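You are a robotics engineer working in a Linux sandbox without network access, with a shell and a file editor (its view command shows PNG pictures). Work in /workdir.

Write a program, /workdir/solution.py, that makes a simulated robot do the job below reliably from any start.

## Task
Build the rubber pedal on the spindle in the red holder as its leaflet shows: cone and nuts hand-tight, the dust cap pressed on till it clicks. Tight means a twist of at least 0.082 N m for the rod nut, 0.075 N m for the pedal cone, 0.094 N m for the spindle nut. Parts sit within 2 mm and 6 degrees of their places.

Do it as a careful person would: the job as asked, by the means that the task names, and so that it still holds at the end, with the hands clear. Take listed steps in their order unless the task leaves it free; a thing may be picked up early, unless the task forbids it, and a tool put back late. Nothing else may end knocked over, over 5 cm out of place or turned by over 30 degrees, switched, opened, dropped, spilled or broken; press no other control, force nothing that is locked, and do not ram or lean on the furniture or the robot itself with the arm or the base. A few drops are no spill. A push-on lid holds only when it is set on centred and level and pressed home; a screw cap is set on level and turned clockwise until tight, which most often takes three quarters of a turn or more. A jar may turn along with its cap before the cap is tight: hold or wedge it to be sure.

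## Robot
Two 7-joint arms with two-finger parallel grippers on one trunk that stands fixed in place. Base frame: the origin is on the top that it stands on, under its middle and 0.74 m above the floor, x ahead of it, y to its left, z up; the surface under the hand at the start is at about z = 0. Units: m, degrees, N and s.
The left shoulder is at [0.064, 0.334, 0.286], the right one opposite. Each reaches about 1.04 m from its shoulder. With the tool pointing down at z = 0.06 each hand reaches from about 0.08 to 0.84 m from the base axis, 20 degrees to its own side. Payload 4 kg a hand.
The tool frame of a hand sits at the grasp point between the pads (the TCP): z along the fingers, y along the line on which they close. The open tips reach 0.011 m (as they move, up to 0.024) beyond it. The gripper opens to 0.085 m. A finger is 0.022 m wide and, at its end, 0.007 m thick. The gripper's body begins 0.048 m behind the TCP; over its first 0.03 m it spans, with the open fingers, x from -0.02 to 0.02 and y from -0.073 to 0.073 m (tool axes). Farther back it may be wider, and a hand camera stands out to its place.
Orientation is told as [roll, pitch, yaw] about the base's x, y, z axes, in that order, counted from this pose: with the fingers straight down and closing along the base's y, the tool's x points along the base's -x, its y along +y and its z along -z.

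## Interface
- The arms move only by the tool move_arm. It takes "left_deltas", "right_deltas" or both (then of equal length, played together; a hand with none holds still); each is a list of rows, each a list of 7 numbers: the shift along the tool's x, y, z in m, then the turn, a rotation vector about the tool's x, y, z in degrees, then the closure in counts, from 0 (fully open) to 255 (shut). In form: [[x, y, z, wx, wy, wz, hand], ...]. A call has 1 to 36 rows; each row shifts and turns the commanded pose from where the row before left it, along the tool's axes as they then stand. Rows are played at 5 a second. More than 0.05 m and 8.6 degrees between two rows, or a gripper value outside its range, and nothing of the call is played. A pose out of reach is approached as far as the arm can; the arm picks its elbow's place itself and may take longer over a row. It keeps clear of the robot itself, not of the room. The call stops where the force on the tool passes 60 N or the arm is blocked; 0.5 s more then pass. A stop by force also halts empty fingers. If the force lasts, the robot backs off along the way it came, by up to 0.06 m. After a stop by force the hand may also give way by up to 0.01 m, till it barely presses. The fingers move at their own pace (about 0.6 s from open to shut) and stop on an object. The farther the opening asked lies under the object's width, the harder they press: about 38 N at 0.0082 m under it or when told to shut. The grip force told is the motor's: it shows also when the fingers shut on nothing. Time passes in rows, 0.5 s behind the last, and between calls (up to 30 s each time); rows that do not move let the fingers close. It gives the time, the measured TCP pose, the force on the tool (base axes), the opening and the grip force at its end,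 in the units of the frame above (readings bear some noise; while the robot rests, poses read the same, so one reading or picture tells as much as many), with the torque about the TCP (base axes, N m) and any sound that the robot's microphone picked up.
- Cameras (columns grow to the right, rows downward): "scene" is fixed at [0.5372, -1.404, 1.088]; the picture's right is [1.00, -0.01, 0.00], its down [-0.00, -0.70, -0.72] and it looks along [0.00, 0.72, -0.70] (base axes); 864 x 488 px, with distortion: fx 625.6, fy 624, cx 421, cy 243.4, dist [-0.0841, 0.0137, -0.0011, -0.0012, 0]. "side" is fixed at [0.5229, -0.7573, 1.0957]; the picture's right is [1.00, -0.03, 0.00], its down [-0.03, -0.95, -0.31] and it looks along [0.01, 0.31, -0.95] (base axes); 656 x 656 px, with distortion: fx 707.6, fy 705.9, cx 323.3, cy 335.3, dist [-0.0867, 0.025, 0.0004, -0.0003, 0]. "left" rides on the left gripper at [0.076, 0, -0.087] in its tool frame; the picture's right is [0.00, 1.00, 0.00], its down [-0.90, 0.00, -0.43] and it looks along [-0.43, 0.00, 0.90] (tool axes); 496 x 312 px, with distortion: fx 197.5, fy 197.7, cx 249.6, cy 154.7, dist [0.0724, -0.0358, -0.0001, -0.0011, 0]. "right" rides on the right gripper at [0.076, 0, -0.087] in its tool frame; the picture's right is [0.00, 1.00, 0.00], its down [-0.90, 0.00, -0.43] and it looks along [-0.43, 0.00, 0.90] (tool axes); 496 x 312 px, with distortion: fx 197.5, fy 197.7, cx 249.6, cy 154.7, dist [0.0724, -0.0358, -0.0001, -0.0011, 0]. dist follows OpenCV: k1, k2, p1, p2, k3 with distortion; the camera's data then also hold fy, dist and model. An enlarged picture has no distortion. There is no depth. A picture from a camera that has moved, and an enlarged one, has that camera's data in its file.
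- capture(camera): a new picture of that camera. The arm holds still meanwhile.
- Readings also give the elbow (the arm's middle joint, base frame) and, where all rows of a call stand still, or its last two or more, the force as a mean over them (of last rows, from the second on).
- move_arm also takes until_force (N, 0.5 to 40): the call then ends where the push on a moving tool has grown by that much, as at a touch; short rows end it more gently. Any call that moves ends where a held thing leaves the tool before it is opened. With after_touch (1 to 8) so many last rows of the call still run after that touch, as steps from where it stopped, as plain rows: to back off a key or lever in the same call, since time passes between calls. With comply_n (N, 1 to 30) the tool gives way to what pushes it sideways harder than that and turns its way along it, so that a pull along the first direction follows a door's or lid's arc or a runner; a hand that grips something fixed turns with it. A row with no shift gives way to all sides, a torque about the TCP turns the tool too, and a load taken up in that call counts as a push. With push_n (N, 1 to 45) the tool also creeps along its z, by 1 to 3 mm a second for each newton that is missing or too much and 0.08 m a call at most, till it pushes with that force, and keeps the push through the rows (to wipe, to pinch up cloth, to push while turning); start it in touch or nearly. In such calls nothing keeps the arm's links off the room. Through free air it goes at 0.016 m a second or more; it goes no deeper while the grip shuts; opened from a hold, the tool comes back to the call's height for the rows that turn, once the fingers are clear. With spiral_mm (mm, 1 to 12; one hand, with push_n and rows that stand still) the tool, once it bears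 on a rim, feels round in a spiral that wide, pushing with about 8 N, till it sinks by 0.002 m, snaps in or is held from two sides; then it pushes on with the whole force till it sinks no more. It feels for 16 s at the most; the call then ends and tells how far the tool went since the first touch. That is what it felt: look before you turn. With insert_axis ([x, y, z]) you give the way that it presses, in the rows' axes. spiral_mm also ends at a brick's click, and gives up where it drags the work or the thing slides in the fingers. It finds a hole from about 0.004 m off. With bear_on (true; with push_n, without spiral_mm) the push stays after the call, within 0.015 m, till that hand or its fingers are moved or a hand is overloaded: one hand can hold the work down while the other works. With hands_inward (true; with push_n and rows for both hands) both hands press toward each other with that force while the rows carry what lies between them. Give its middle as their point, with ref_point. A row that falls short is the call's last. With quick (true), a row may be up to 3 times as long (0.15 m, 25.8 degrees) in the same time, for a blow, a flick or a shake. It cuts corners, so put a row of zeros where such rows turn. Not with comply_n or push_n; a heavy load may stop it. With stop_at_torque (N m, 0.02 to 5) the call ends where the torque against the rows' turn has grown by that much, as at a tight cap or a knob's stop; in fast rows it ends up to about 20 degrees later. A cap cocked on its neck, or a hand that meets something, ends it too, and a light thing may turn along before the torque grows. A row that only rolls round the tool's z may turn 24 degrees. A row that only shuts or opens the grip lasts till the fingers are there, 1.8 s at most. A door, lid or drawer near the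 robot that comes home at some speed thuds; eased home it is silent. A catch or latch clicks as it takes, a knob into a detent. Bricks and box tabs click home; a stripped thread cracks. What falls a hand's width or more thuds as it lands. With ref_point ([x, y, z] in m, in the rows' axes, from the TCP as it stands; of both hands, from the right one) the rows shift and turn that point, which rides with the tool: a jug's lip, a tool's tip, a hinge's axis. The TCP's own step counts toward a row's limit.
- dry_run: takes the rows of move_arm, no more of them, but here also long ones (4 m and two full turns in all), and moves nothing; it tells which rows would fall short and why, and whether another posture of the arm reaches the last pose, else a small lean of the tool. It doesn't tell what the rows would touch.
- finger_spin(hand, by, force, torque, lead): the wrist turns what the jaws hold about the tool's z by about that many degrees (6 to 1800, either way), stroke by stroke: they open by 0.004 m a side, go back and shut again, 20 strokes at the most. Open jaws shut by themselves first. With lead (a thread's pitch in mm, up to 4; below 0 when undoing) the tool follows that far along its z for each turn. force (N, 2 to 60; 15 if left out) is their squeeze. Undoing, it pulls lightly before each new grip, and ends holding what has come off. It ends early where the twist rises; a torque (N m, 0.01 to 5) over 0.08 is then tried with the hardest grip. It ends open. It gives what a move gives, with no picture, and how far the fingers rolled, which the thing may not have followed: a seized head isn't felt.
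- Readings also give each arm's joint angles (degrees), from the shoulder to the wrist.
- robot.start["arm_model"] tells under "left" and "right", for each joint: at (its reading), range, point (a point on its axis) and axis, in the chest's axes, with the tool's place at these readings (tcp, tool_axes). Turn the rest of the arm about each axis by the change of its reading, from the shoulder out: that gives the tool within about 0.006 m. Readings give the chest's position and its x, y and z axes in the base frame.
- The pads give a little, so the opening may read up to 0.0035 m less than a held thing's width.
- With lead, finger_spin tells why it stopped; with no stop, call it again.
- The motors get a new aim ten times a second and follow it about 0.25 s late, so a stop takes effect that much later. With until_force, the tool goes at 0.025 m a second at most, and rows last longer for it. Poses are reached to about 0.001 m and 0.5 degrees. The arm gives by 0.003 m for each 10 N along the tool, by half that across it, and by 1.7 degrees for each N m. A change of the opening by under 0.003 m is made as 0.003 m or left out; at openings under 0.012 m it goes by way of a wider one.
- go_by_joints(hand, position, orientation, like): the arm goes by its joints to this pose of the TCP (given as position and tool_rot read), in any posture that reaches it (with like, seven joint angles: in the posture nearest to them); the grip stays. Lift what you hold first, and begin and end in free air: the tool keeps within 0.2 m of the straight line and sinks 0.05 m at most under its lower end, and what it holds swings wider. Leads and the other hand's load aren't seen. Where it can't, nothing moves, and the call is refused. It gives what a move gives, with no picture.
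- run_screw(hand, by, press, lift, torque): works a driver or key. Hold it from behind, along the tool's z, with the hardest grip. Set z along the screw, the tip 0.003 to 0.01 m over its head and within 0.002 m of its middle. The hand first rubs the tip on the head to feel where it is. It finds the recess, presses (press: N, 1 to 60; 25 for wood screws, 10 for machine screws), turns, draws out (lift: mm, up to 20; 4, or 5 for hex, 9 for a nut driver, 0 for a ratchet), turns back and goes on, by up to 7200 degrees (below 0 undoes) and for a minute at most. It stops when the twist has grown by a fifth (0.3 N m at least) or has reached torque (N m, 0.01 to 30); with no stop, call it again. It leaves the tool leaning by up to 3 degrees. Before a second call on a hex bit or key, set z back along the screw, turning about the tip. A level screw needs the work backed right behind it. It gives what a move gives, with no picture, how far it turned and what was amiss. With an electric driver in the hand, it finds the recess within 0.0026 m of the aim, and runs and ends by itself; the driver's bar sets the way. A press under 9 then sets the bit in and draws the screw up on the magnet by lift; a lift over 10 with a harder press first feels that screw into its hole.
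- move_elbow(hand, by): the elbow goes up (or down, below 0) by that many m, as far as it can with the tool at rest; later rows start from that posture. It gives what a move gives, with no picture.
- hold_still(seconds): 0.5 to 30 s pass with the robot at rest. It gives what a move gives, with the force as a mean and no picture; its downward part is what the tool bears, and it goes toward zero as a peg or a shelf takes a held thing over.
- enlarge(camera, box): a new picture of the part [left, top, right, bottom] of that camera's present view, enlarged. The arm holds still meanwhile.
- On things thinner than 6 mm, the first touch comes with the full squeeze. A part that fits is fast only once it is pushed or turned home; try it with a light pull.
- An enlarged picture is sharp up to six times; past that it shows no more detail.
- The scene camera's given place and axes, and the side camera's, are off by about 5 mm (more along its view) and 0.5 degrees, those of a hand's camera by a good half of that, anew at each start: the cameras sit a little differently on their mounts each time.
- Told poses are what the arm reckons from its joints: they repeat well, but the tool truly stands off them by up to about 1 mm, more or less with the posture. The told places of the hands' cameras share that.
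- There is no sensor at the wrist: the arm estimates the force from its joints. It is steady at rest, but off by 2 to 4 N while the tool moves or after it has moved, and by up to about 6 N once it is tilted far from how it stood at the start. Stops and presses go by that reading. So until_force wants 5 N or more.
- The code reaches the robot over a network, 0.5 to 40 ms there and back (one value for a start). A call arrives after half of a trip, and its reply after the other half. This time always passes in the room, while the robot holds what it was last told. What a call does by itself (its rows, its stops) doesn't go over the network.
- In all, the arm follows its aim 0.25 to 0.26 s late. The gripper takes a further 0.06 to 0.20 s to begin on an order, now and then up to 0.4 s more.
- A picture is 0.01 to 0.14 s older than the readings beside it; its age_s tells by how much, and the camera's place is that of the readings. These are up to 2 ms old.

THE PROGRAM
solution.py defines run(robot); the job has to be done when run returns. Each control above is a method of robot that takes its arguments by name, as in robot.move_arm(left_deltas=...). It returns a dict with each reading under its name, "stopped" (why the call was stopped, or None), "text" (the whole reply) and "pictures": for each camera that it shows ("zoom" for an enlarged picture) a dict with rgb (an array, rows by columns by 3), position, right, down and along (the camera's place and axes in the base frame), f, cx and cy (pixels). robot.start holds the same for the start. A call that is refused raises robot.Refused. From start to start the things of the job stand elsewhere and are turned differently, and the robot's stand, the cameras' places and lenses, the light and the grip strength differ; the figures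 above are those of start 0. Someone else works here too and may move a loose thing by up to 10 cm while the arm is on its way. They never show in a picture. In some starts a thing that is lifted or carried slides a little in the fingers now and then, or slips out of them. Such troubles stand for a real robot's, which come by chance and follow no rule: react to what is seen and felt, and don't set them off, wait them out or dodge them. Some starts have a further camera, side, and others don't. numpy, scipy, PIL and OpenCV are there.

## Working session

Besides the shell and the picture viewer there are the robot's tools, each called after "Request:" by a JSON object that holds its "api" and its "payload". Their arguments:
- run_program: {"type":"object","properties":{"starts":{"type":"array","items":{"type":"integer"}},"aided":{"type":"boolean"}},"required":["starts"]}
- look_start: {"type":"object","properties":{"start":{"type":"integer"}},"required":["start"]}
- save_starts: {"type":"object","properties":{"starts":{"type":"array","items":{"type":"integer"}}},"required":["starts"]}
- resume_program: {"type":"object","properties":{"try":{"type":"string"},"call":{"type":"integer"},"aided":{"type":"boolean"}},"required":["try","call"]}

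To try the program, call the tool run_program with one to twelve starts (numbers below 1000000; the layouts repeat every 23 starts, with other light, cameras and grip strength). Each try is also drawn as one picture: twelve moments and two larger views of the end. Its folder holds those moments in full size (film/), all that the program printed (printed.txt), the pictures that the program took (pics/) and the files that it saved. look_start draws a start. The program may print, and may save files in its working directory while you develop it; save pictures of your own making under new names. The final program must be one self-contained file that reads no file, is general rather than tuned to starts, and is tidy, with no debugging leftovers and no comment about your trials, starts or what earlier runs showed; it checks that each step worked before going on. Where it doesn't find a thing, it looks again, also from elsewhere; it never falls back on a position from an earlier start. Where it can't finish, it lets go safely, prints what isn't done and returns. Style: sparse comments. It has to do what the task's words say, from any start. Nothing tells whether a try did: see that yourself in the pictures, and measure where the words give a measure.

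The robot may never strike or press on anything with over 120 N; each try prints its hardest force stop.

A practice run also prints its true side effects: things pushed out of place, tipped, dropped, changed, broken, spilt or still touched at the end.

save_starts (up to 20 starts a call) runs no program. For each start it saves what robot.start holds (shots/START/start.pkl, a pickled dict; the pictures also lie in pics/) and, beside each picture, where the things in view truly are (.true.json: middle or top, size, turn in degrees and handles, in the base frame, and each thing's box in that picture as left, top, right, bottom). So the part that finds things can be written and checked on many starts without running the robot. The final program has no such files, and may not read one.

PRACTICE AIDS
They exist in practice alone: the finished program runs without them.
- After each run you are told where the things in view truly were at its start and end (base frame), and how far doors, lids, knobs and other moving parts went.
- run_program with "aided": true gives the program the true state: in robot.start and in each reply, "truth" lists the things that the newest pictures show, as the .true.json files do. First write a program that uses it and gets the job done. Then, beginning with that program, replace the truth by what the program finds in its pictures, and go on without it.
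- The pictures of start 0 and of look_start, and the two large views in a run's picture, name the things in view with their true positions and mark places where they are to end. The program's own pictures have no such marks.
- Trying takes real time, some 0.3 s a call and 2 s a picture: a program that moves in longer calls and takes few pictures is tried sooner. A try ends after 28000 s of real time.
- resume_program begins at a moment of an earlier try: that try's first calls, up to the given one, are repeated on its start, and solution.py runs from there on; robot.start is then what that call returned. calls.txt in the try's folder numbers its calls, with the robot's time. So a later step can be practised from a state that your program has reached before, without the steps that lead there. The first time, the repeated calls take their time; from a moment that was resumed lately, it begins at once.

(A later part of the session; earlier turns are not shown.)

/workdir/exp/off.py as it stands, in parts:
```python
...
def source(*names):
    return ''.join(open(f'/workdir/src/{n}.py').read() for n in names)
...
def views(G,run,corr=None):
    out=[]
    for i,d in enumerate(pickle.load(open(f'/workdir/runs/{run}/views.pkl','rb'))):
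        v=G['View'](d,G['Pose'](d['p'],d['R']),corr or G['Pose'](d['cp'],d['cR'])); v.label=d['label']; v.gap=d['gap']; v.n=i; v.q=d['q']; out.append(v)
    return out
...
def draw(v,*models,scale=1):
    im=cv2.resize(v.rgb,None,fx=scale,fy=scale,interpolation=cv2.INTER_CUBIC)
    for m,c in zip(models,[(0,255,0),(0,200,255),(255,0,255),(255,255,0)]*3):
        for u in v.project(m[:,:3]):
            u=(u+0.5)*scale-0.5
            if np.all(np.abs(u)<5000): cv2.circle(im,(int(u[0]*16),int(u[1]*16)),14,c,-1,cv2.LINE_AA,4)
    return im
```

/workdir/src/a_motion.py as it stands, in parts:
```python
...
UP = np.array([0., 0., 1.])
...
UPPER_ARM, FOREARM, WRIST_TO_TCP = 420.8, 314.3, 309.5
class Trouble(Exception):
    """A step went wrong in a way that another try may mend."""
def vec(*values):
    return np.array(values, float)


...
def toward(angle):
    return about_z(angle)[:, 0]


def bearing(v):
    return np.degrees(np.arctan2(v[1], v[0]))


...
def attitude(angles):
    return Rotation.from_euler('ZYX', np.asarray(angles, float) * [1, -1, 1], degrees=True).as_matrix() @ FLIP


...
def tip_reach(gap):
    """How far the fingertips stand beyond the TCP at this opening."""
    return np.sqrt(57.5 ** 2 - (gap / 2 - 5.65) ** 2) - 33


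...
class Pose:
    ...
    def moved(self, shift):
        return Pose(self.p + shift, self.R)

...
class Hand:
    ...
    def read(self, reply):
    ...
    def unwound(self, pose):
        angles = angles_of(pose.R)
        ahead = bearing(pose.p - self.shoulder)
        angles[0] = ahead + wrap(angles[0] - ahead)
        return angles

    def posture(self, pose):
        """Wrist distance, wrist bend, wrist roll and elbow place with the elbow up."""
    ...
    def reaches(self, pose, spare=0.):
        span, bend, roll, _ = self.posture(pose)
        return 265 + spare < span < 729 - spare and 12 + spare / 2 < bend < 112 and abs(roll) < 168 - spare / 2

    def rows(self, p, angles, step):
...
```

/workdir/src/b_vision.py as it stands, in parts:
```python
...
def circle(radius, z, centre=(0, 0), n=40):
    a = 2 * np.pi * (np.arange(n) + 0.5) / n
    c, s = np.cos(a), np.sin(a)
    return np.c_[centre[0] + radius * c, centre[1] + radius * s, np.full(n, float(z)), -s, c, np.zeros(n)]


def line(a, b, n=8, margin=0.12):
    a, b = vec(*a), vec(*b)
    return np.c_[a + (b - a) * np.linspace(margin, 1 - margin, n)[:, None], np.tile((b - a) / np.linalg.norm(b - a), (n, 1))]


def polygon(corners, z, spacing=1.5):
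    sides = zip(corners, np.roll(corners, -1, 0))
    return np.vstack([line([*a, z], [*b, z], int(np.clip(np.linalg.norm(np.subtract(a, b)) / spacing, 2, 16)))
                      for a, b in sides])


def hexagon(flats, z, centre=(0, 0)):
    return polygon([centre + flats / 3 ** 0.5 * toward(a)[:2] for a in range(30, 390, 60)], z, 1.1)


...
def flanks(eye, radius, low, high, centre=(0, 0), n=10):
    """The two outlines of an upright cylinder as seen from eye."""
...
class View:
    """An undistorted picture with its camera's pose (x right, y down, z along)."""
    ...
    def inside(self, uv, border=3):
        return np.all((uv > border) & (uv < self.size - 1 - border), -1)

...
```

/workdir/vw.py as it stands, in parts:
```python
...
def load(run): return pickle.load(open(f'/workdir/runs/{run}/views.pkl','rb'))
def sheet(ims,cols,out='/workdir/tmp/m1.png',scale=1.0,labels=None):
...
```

View /workdir/tmp/m1.png

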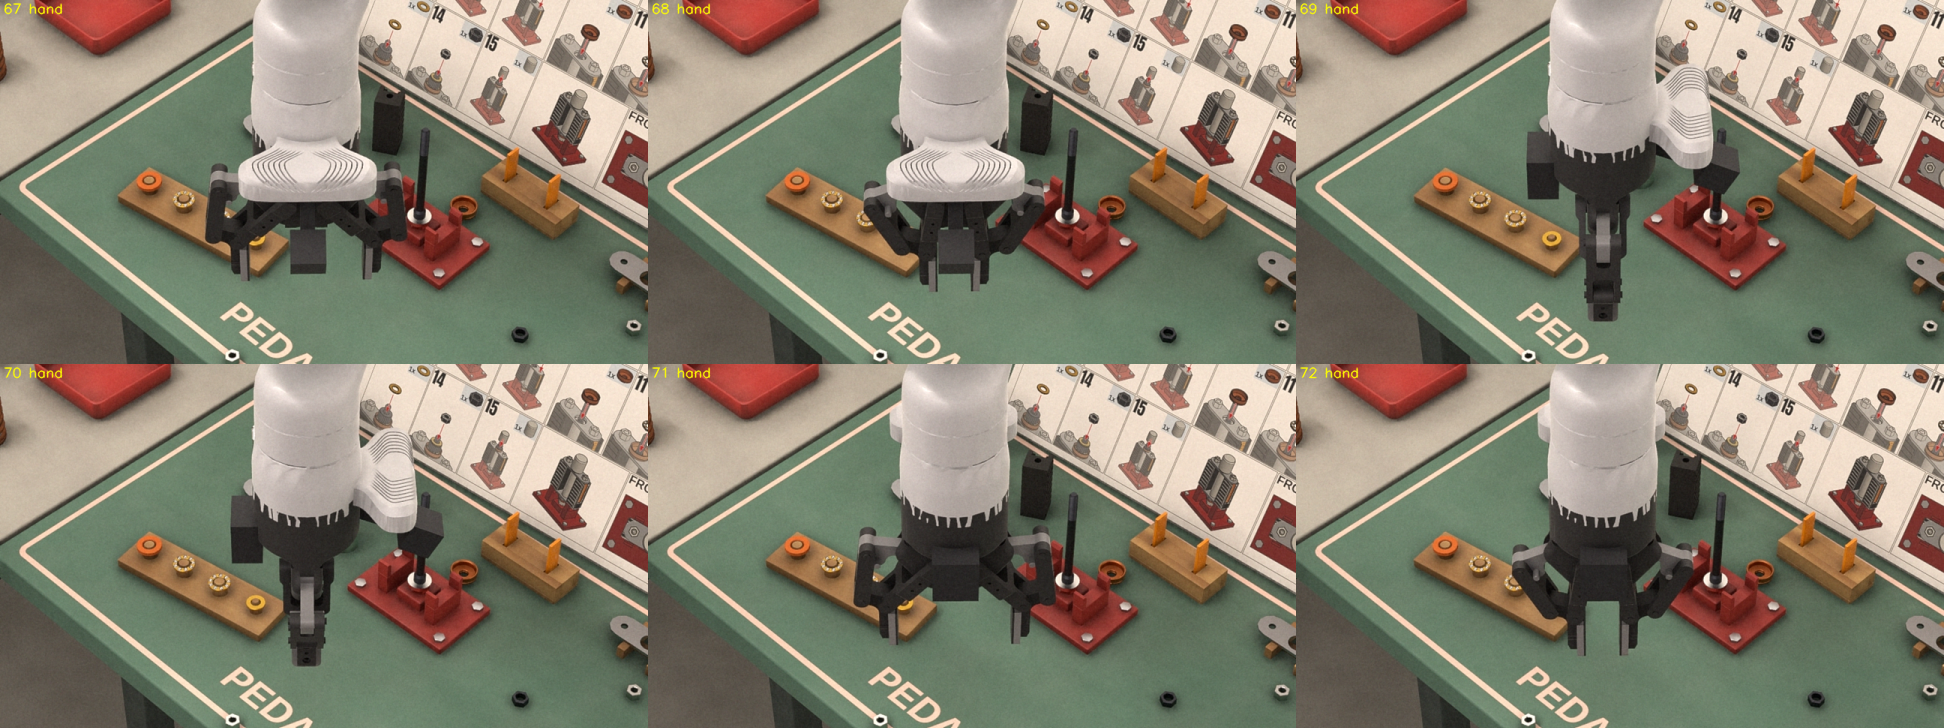

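```bash
cd /workdir && cat > src/c_space.py <<'EOF'


# Room for the hand. The hand is a cloud of points, the things round it are rounded boxes.

def box_points(xs, ys, zs, spacing):
    axes = [np.linspace(a, b, int(np.ceil(abs(b - a) / spacing)) + 1) for a, b in (xs, ys, zs)]
    grid = np.stack(np.meshgrid(*axes, indexing='ij'), -1)
    shell = np.ones(grid.shape[:3], bool)
    shell[1:-1, 1:-1, 1:-1] = False
    return grid[shell]


BODY = np.vstack([box_points((-20, 20), (-24, 24), (-60, -60), 6),
                  box_points((70, 105), (-13, 13), (-115, -82), 12),
                  box_points((42, 82), (-50, 50), (-170, -126), 20),
                  box_points((-58, -38), (-18, 18), (-125, -84), 13),
                  *(circle(r, z, n=16)[:, :3] for r, z in ((36, -76), (39, -95), (40, -120), (46, -150), (46, -190),
                                                          (46, -240), (55, -290)))])


def finger_points(gap):
    tip, points = tip_reach(gap), []
    for back in (0, 3, 7, 12, 18, 22, 27, 32, 37, 43, 50, 57):
        wide = np.interp(back, [20, 22, 37, 43], [11, 13.5, 13.5, 19.5])
        outer = np.interp(back, [12, 18, 30, 48], [7.5, 11, 14, 31])
        points.append(box_points((-wide, wide), (gap / 2, gap / 2 + outer), (tip - back, tip - back), 5.6 + back / 10))
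    elbow = np.interp(gap, [0, 85], [63, 74])
    points = np.vstack(points + [box_points((-10, 10), (40, elbow), (-92, -52), 20)])
    return np.vstack([points, points * [1, -1, 1]])


def solids(pose, *shapes):
    """Rows for Space. A shape is (x, y, half length, half width, rounding, low, high) in the frame of pose."""
    return [[*pose([x, y, (low + high) / 2]), *pose.R.ravel(), a, b, (high - low) / 2, r] for x, y, a, b, r, low, high in shapes]


def distances(points, rows):
    """From each solid to each point, below zero inside."""
    local = np.abs((points - rows[:, None, :3]) @ rows[:, 3:12].reshape(-1, 3, 3)) - rows[:, None, 12:15]
    side = np.hypot(*np.maximum(local[..., :2], 0).transpose(2, 0, 1)) + np.minimum(local[..., :2].max(2), 0) - rows[:, 15:]
    end = local[..., 2]
    return np.hypot(np.maximum(side, 0), np.maximum(end, 0)) + np.minimum(np.maximum(side, end), 0)
EOF
cat > tmp/t2.py <<'EOF'
from exp.off import *
exec(source('a_motion','b_vision','c_space'))
V=pickle.load(open('runs/006_start0/views.pkl','rb')); ims=[]
print(len(BODY),len(finger_points(30)))
for i in (69,70,71,72):
    d=V[i]; T=Pose(d['p']*1000,d['R']); v=View(d,T,Pose([0,0,0])); g=d['gap']*1000
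    v.centre=v.centre+[-1,-2]
    im=draw(v,T(BODY),T(finger_points(g)),scale=2); ims.append(im[150:900,520:1280])
    ims.append(cv2.resize(cv2.convertScaleAbs(v.rgb,alpha=2),None,fx=2,fy=2,interpolation=cv2.INTER_CUBIC)[150:900,520:1280])
sheet([ims[k] for k in (2,3,6,7)],2)
EOF
./py tmp/t2.py
```

```text
358 422
```

View /workdir/tmp/m1.png

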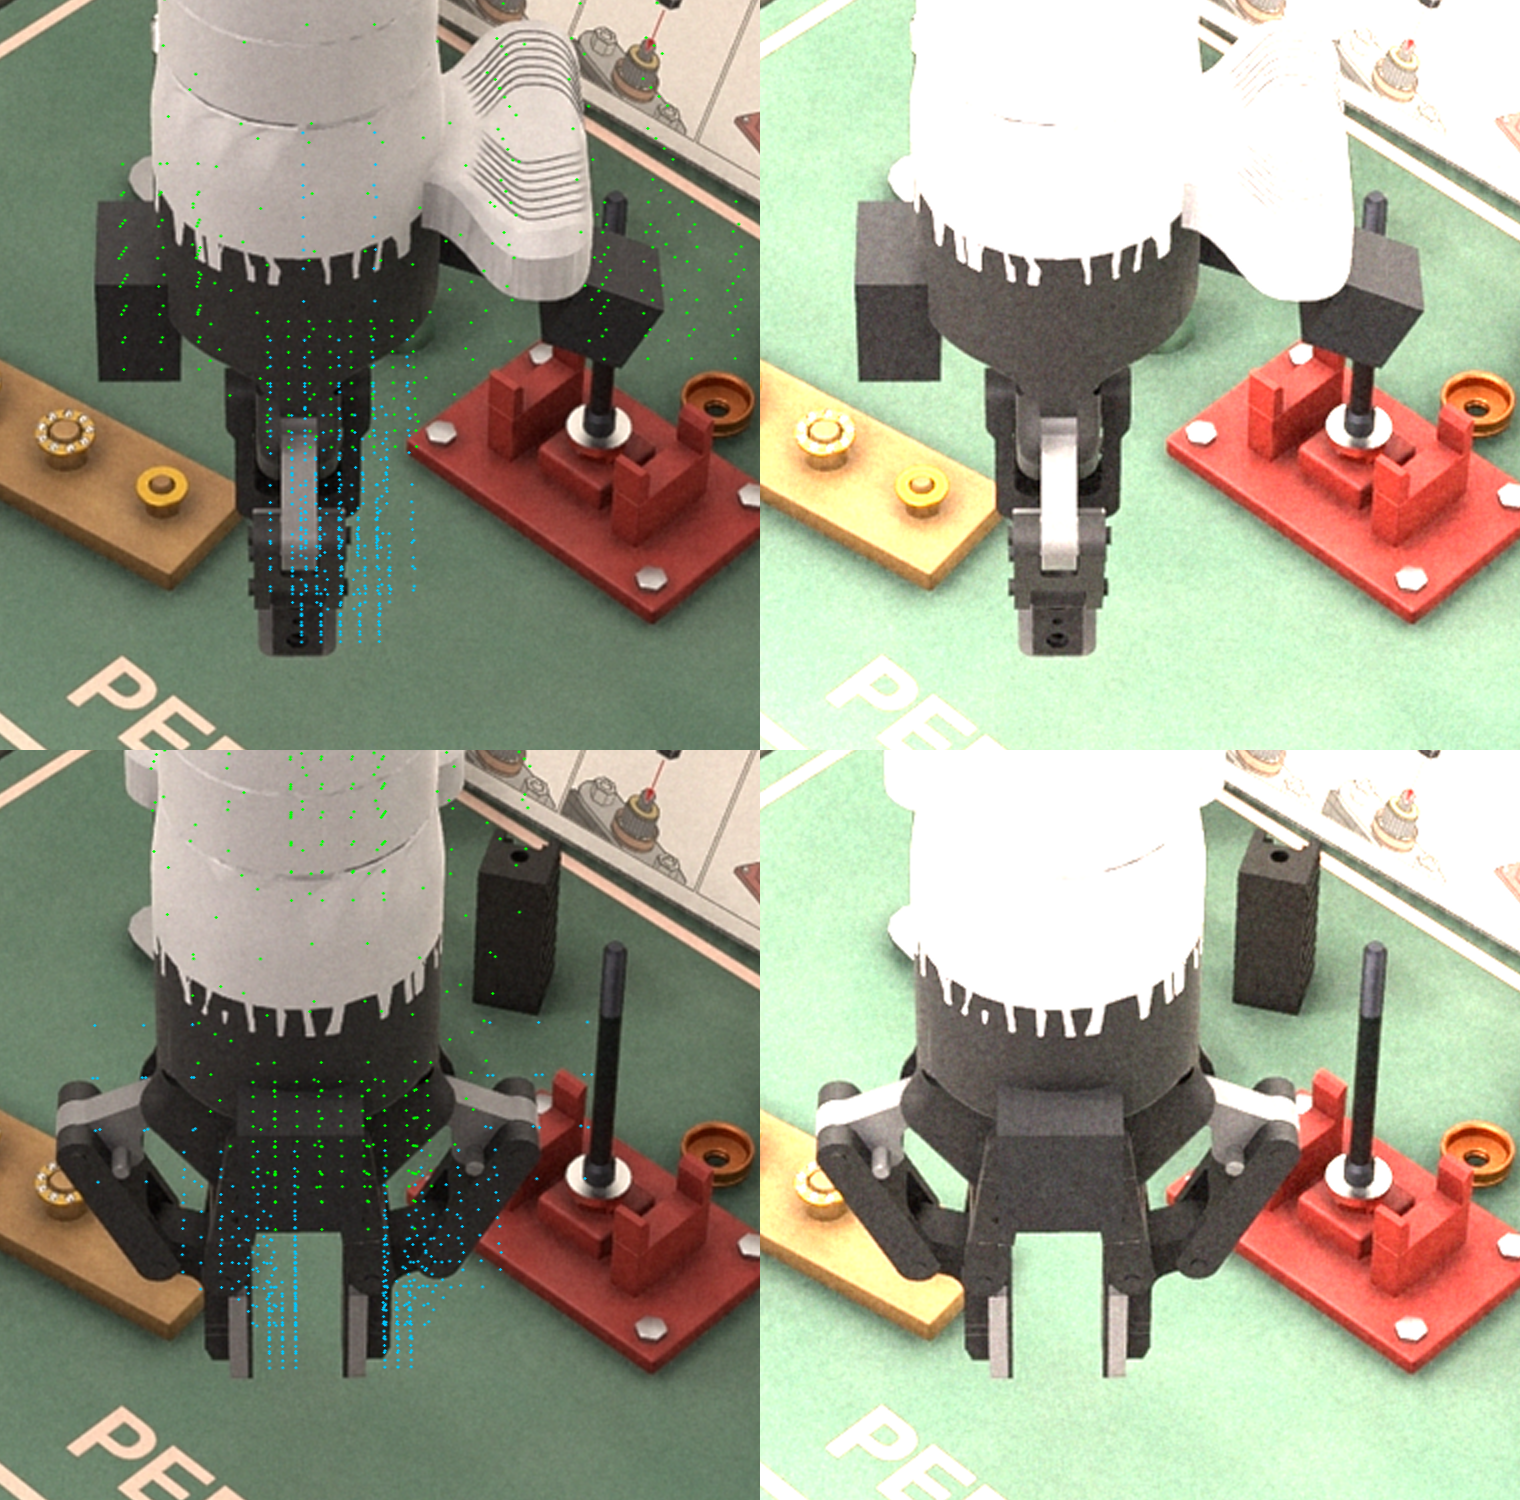

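```bash
cd /workdir && python3 - <<'EOF'
import re
s=open('src/c_space.py').read()
s=s.replace("for back in (0, 3, 7, 12, 18, 22, 27, 32, 37, 43, 50, 57):","for back in (0, 3, 7, 12, 17, 22, 27, 32, 37, 43, 50, 57):")
s=s.replace("outer = np.interp(back, [12, 18, 30, 48], [7.5, 11, 14, 31])","outer = np.interp(back, [15, 17, 37, 46], [7.5, 14, 14, 31])")
s=s.replace("box_points((70, 105), (-13, 13), (-115, -82), 12)","box_points((68, 102), (-13, 13), (-115, -82), 12)")
s=s.replace("box_points((-58, -38), (-18, 18), (-125, -84), 13)","box_points((-58, -34), (-18, 18), (-125, -84), 13)")
s+='''

class Space:
    """Tells where the hand, at some opening and perhaps with a load, is clear of the solids and the bench."""

    def __init__(self, hand, rows, gap, load=np.zeros((0, 3))):
        self.hand, self.rows, self.cloud = hand, np.array(rows), np.vstack([finger_points(gap), BODY, load])
        self.extent = np.linalg.norm(self.rows[:, 12:15], axis=1) + self.rows[:, 15]

    def clearance(self, tool, enough=25.):
        points = tool(self.cloud)
        outside = np.maximum(points.min(0) - self.rows[:, :3], self.rows[:, :3] - points.max(0))
        near = self.rows[np.linalg.norm(np.maximum(outside, 0), axis=1) < self.extent + enough]
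        forearm = np.linspace(tool([0, 0, -WRIST_TO_TCP]), self.hand.posture(tool)[3], 4)
        return min(distances(points, near).min(initial=enough), distances(forearm, self.rows).min() - 55)

    def lowest(self, tool):
        return tool(self.cloud)[:, 2].min()

    def between(self, a, b):
        first, last = self.hand.unwound(a), self.hand.unwound(b)
        n = int(np.ceil((np.linalg.norm(b.p - a.p) + 2 * np.linalg.norm(last - first)) / 12)) + 1
        return [Pose(a.p + (b.p - a.p) * s, attitude(first + (last - first) * s)) for s in np.linspace(0, 1, n + 1)[1:]]

    def passable(self, path, want):
        """Whether the way is in reach and keeps its distance, which near its ends may be as small as it is there."""
        ends = [(end, min(self.clearance(end), self.lowest(end)) - 1) for end in (path[0], path[-1])]
        poses = [pose for a, b in zip(path, path[1:]) for pose in self.between(a, b)]
        spans = [self.hand.posture(end)[0] for end, _ in ends]
        if not all(self.hand.reaches(pose, min(0, 728 - max(spans))) for pose in poses):
            return False
        for pose in poses[3::4] + poses:
            need = min(want, *(room + 0.15 * np.linalg.norm((pose.p - end.p)[:2]) for end, room in ends))
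            if min(self.clearance(pose), self.lowest(pose)) < need:
                return False
        return True

    def raised(self, pose, level, angles=None):
        """The pose with its lowest point lifted to level, drawn in toward the shoulder as far as the reach asks."""
        pose = Pose(pose.p, pose.R if angles is None else attitude(angles))
        pose = pose.moved(UP * max(0., level - self.lowest(pose)))
        inward = -toward(bearing(pose([0, 0, -WRIST_TO_TCP]) - self.hand.shoulder))
        for _ in range(40):
            if self.hand.posture(pose)[0] < 725:
                break
            pose = pose.moved(4 * inward)
        return pose

    def way(self, start, goal, floor):
        """The poses of a free way, which crosses the bench no lower than floor."""
        apart = goal.p - start.p
        for want in (18, 9):
            if min(self.lowest(start), self.lowest(goal)) > floor or np.linalg.norm(apart[:2]) < 25:
                if self.passable([start, goal], want):
                    return [goal]
            for sideways, level in itertools.product((0, -90, 90, -180, 180), (floor, 165, 215, 290)):
                a, b = self.raised(start, level), self.raised(goal, level)
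                angles = (self.hand.unwound(a) + self.hand.unwound(b)) / 2
                middle = Pose((a.p + b.p) / 2 + sideways * toward(bearing(apart) + 90), attitude(angles))
                path = [start, a, self.raised(middle, level), b, goal]
                if self.passable(path, want):
                    return path[1:]
        raise Trouble('there is no free way for the hand')
'''
open('src/c_space.py','w').write(s)
EOF
cat > src/d_parts.py <<'EOF'


# The parts. Each has its origin in the middle of its underside.

ROD, SPINDLE_TOP, ROD_TOP = 29., 139.5, 86.5
BOLTS = np.array([(x, y, 11.3) for x in (-49., 49.) for y in (-27., 27.)])
BOLT_HEADS = np.vstack([hexagon(9.85, 0, bolt[:2]) for bolt in BOLTS])
HOLDER_SHAPES = [(0, 0, 57, 35, 0, 0, 11.5), (0, 0, 13, 13, 0, 0, 30), (0, 0, 0, 0, 4, 0, SPINDLE_TOP),
                 *((x, 0, 6, 19, 0, 0, 37) for x in (-ROD, ROD)),
                 *((x, y, 6, 2.5, 0, 0, 47) for x in (-ROD, ROD) for y in (-16.5, 16.5))]
PLATE = polygon([side * (vec(ROD, 0) + 13.2 * toward(a)[:2]) for side in (1, -1) for a in range(-90, 91, 30)], 3, 2.)


def foot(top, eye):
    """The lower edge of the sides under an anticlockwise top edge, where they face the eye."""
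    sight = eye - top[:, :3]
    facing = sight[:, 0] * top[:, 4] - sight[:, 1] * top[:, 3] > 0.2 * np.abs(sight[:, 2])
    return top[facing] * [1, 1, 0, 1, 1, 1]


def uprights(corners, height, eye, n=12):
    """The upright edges of a box that the eye sees."""
    corners = np.array(corners, float)
    along, sight = np.roll(corners, -1, 0) - corners, eye - np.c_[corners, np.full(len(corners), height)]
    along /= np.linalg.norm(along, axis=1, keepdims=True)
    facing = sight[:, 0] * along[:, 1] - sight[:, 1] * along[:, 0] > 0.1 * np.abs(sight[:, 2])
    seen = corners[facing | np.roll(facing, 1)]
    return np.vstack([np.zeros((0, 6))] + [line([*c, 0], [*c, height], n, 0.05) for c in seen])


def round_outline(height, radius, *inner):
    def outline(eye):
        top = circle(radius, height, n=48)
        steep = np.linalg.norm(eye[:2]) < 0.15 * (eye[2] - height) + radius
        sides = [] if steep or height < 5 else [flanks(eye, radius, 0, height, n=int(height / 2.5))]
        return np.vstack([top, *(circle(r, height, n=28) for r in inner), foot(top, eye), *sides])
    return outline


def nut_outline(flats, hole, height):
    return lambda eye: np.vstack([hexagon(flats, height), circle(hole, height, n=20), foot(hexagon(flats, height), eye)])


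def tip_outline(radius, flat, height, centre=(0, 0)):
    """The chamfered end of the spindle or of a rod."""
    def outline(eye):
        rim = circle(radius, height - radius + flat, centre, 32)
        far = (rim[:, :2] - centre) @ (eye[:2] - centre) < 0.2 * radius * (eye[2] - height)
        return np.vstack([circle(flat, height, centre, 24), rim[far]])
    return outline


def inner_plate_outline(eye):
    return np.vstack([PLATE, circle(4.65, 3, n=24)])


def outer_plate_outline(eye):
    return np.vstack([PLATE, circle(9.15, 3, n=32), circle(3.3, 3, (-ROD, 0), 16), circle(3.3, 3, (ROD, 0), 16)])


def block_outline(eye):
    half = [(-11.9, -12.45), (12.9, -12.45), (12.9, -5.4), (10.2, -5.4), (10.2, -8), (6.1, -8)]
    corners = [(-11.9, -12.45), (12.9, -12.45), (12.9, 12.45), (-11.9, 12.45)]
    top = polygon(half + [(x, -y) for x, y in half[::-1]], 66, 1.2)
    return np.vstack([top, circle(3.35, 66, n=24), uprights(corners, 66, eye), foot(polygon(corners, 66, 2.5), eye)])


def reflector_outline(eye):
    corners = [(-1.5, -7.5), (1.5, -7.5), (1.5, 7.5), (-1.5, 7.5)]
    top = polygon(corners, 51, 0.9)
    return np.vstack([top, uprights(corners, 51, eye), foot(top, eye)])


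SPINDLE = tip_outline(4, 2.6, SPINDLE_TOP)


class Kind:
    """What the parts of one name have in common.

    rest: the height of the underside as the part is laid out. seat: its height in the pedal. period: the turn after
    which it looks the same, 0 if round. holds: pairs of a heading in its frame and the width across it there.
    pinch: the height where the pads bear. depth: how far they reach below that. tilt: the best tilt of the hand.
    """

    def __init__(self, name, outline, shapes, rest, seat, period, holds, pinch, depth, tilt=0):
        self.name, self.outline, self.shapes, self.rest, self.seat, self.period = name, outline, shapes, rest, seat, period
        self.holds, self.pinch, self.depth, self.tilt = holds, pinch, depth, tilt
        self.height = max(shape[6] for shape in shapes)
        self.hull = np.vstack([circle(r + 1e-3, z, (x + i * a, y + j * b), 8 if r else 1)[:, :3]
                               for x, y, a, b, r, low, high in shapes for z in np.linspace(low, high, 2 + int((high - low) / 12))
                               for i in np.linspace(-1, 1, 1 + int(np.ceil(a / 5))) for j in np.linspace(-1, 1, 1 + int(np.ceil(b / 5)))])


def round_kind(name, radius, height, inner, rest, seat, pinch, depth, tilt=0):
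    return Kind(name, round_outline(height, radius, *inner), [(0, 0, 0, 0, radius, 0, height)], rest, seat, 0,
                [(a, 2 * radius) for a in range(0, 360, 15)], pinch, depth, tilt)


def nut_kind(name, flats, hole, height, seat):
    return Kind(name, nut_outline(flats, hole, height), [(0, 0, 0, 0, flats / 3 ** 0.5, 0, height)], 0, seat, 60,
                [(a, flats) for a in range(30, 390, 60)], height / 2 + 1, height / 2 - 1)


SEAL = round_kind('dust seal', 12, 4, [6.05], 19, 29, 2, 4.5, 25)
RACE = round_kind('ball race', 10.3, 2.8, [6.45], 19, 33, 2, 4.5, 25)
WASHER = round_kind('brass washer', 8.7, 2, [4.7], 19, 128, 1, 2.5)
BARREL = round_kind('barrel', 8.3, 66, [5.75], 0, 40, 56, 12)
CUP = round_kind('race cup', 12.6, 11, [11.6], 0, 106, 8, 3.5)
CONE = round_kind('cone', 9.4, 13.5, [4.6], 0, 115, 9, 4)
CAP = round_kind('dust cap', 13.6, 30, [], 0, 112, 22, 8)
ROD_NUT = nut_kind('rod nut', 11.7, 3.35, 8, 109)
SPINDLE_NUT = nut_kind('spindle nut', 13, 4.4, 7, 130)
INNER_PLATE = Kind('inner plate', inner_plate_outline,
                   [(0, 0, ROD, 0, 13.2, 0, 3), (-ROD, 0, 0, 0, 3, 0, ROD_TOP), (ROD, 0, 0, 0, 3, 0, ROD_TOP)],
                   0, 37, 180, [(90, 2 * ROD + 6), (270, 2 * ROD + 6)], 74, 12)
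OUTER_PLATE = Kind('outer plate', outer_plate_outline, [(0, 0, ROD, 0, 13.2, 0, 3)], 12, 106, 180,
                   [(0, 26.4), (180, 26.4)], 1.5, 4.5, 20)
BLOCK = Kind('tread block', block_outline, [(0.5, 0, 12.4, 12.7, 0, 0, 66)], 0, 40, 360,
             [(0, 25.4), (180, 25.4)], 56, 12)
REFLECTOR = Kind('reflector', reflector_outline, [(0, 0, 1.5, 7.5, 0, 0, 51)], 5, 45, 180,
                 [(0, 15), (180, 15), (90, 3), (270, 3)], 45, 7)


class Part:
    def __init__(self, kind, pose):
        self.kind, self.pose, self.fitted = kind, pose, False

    @property
    def top(self):
        return self.pose([0, 0, self.kind.height])

    def solids(self):
        return solids(self.pose, *self.kind.shapes)
EOF
```

```text
(no output)
```

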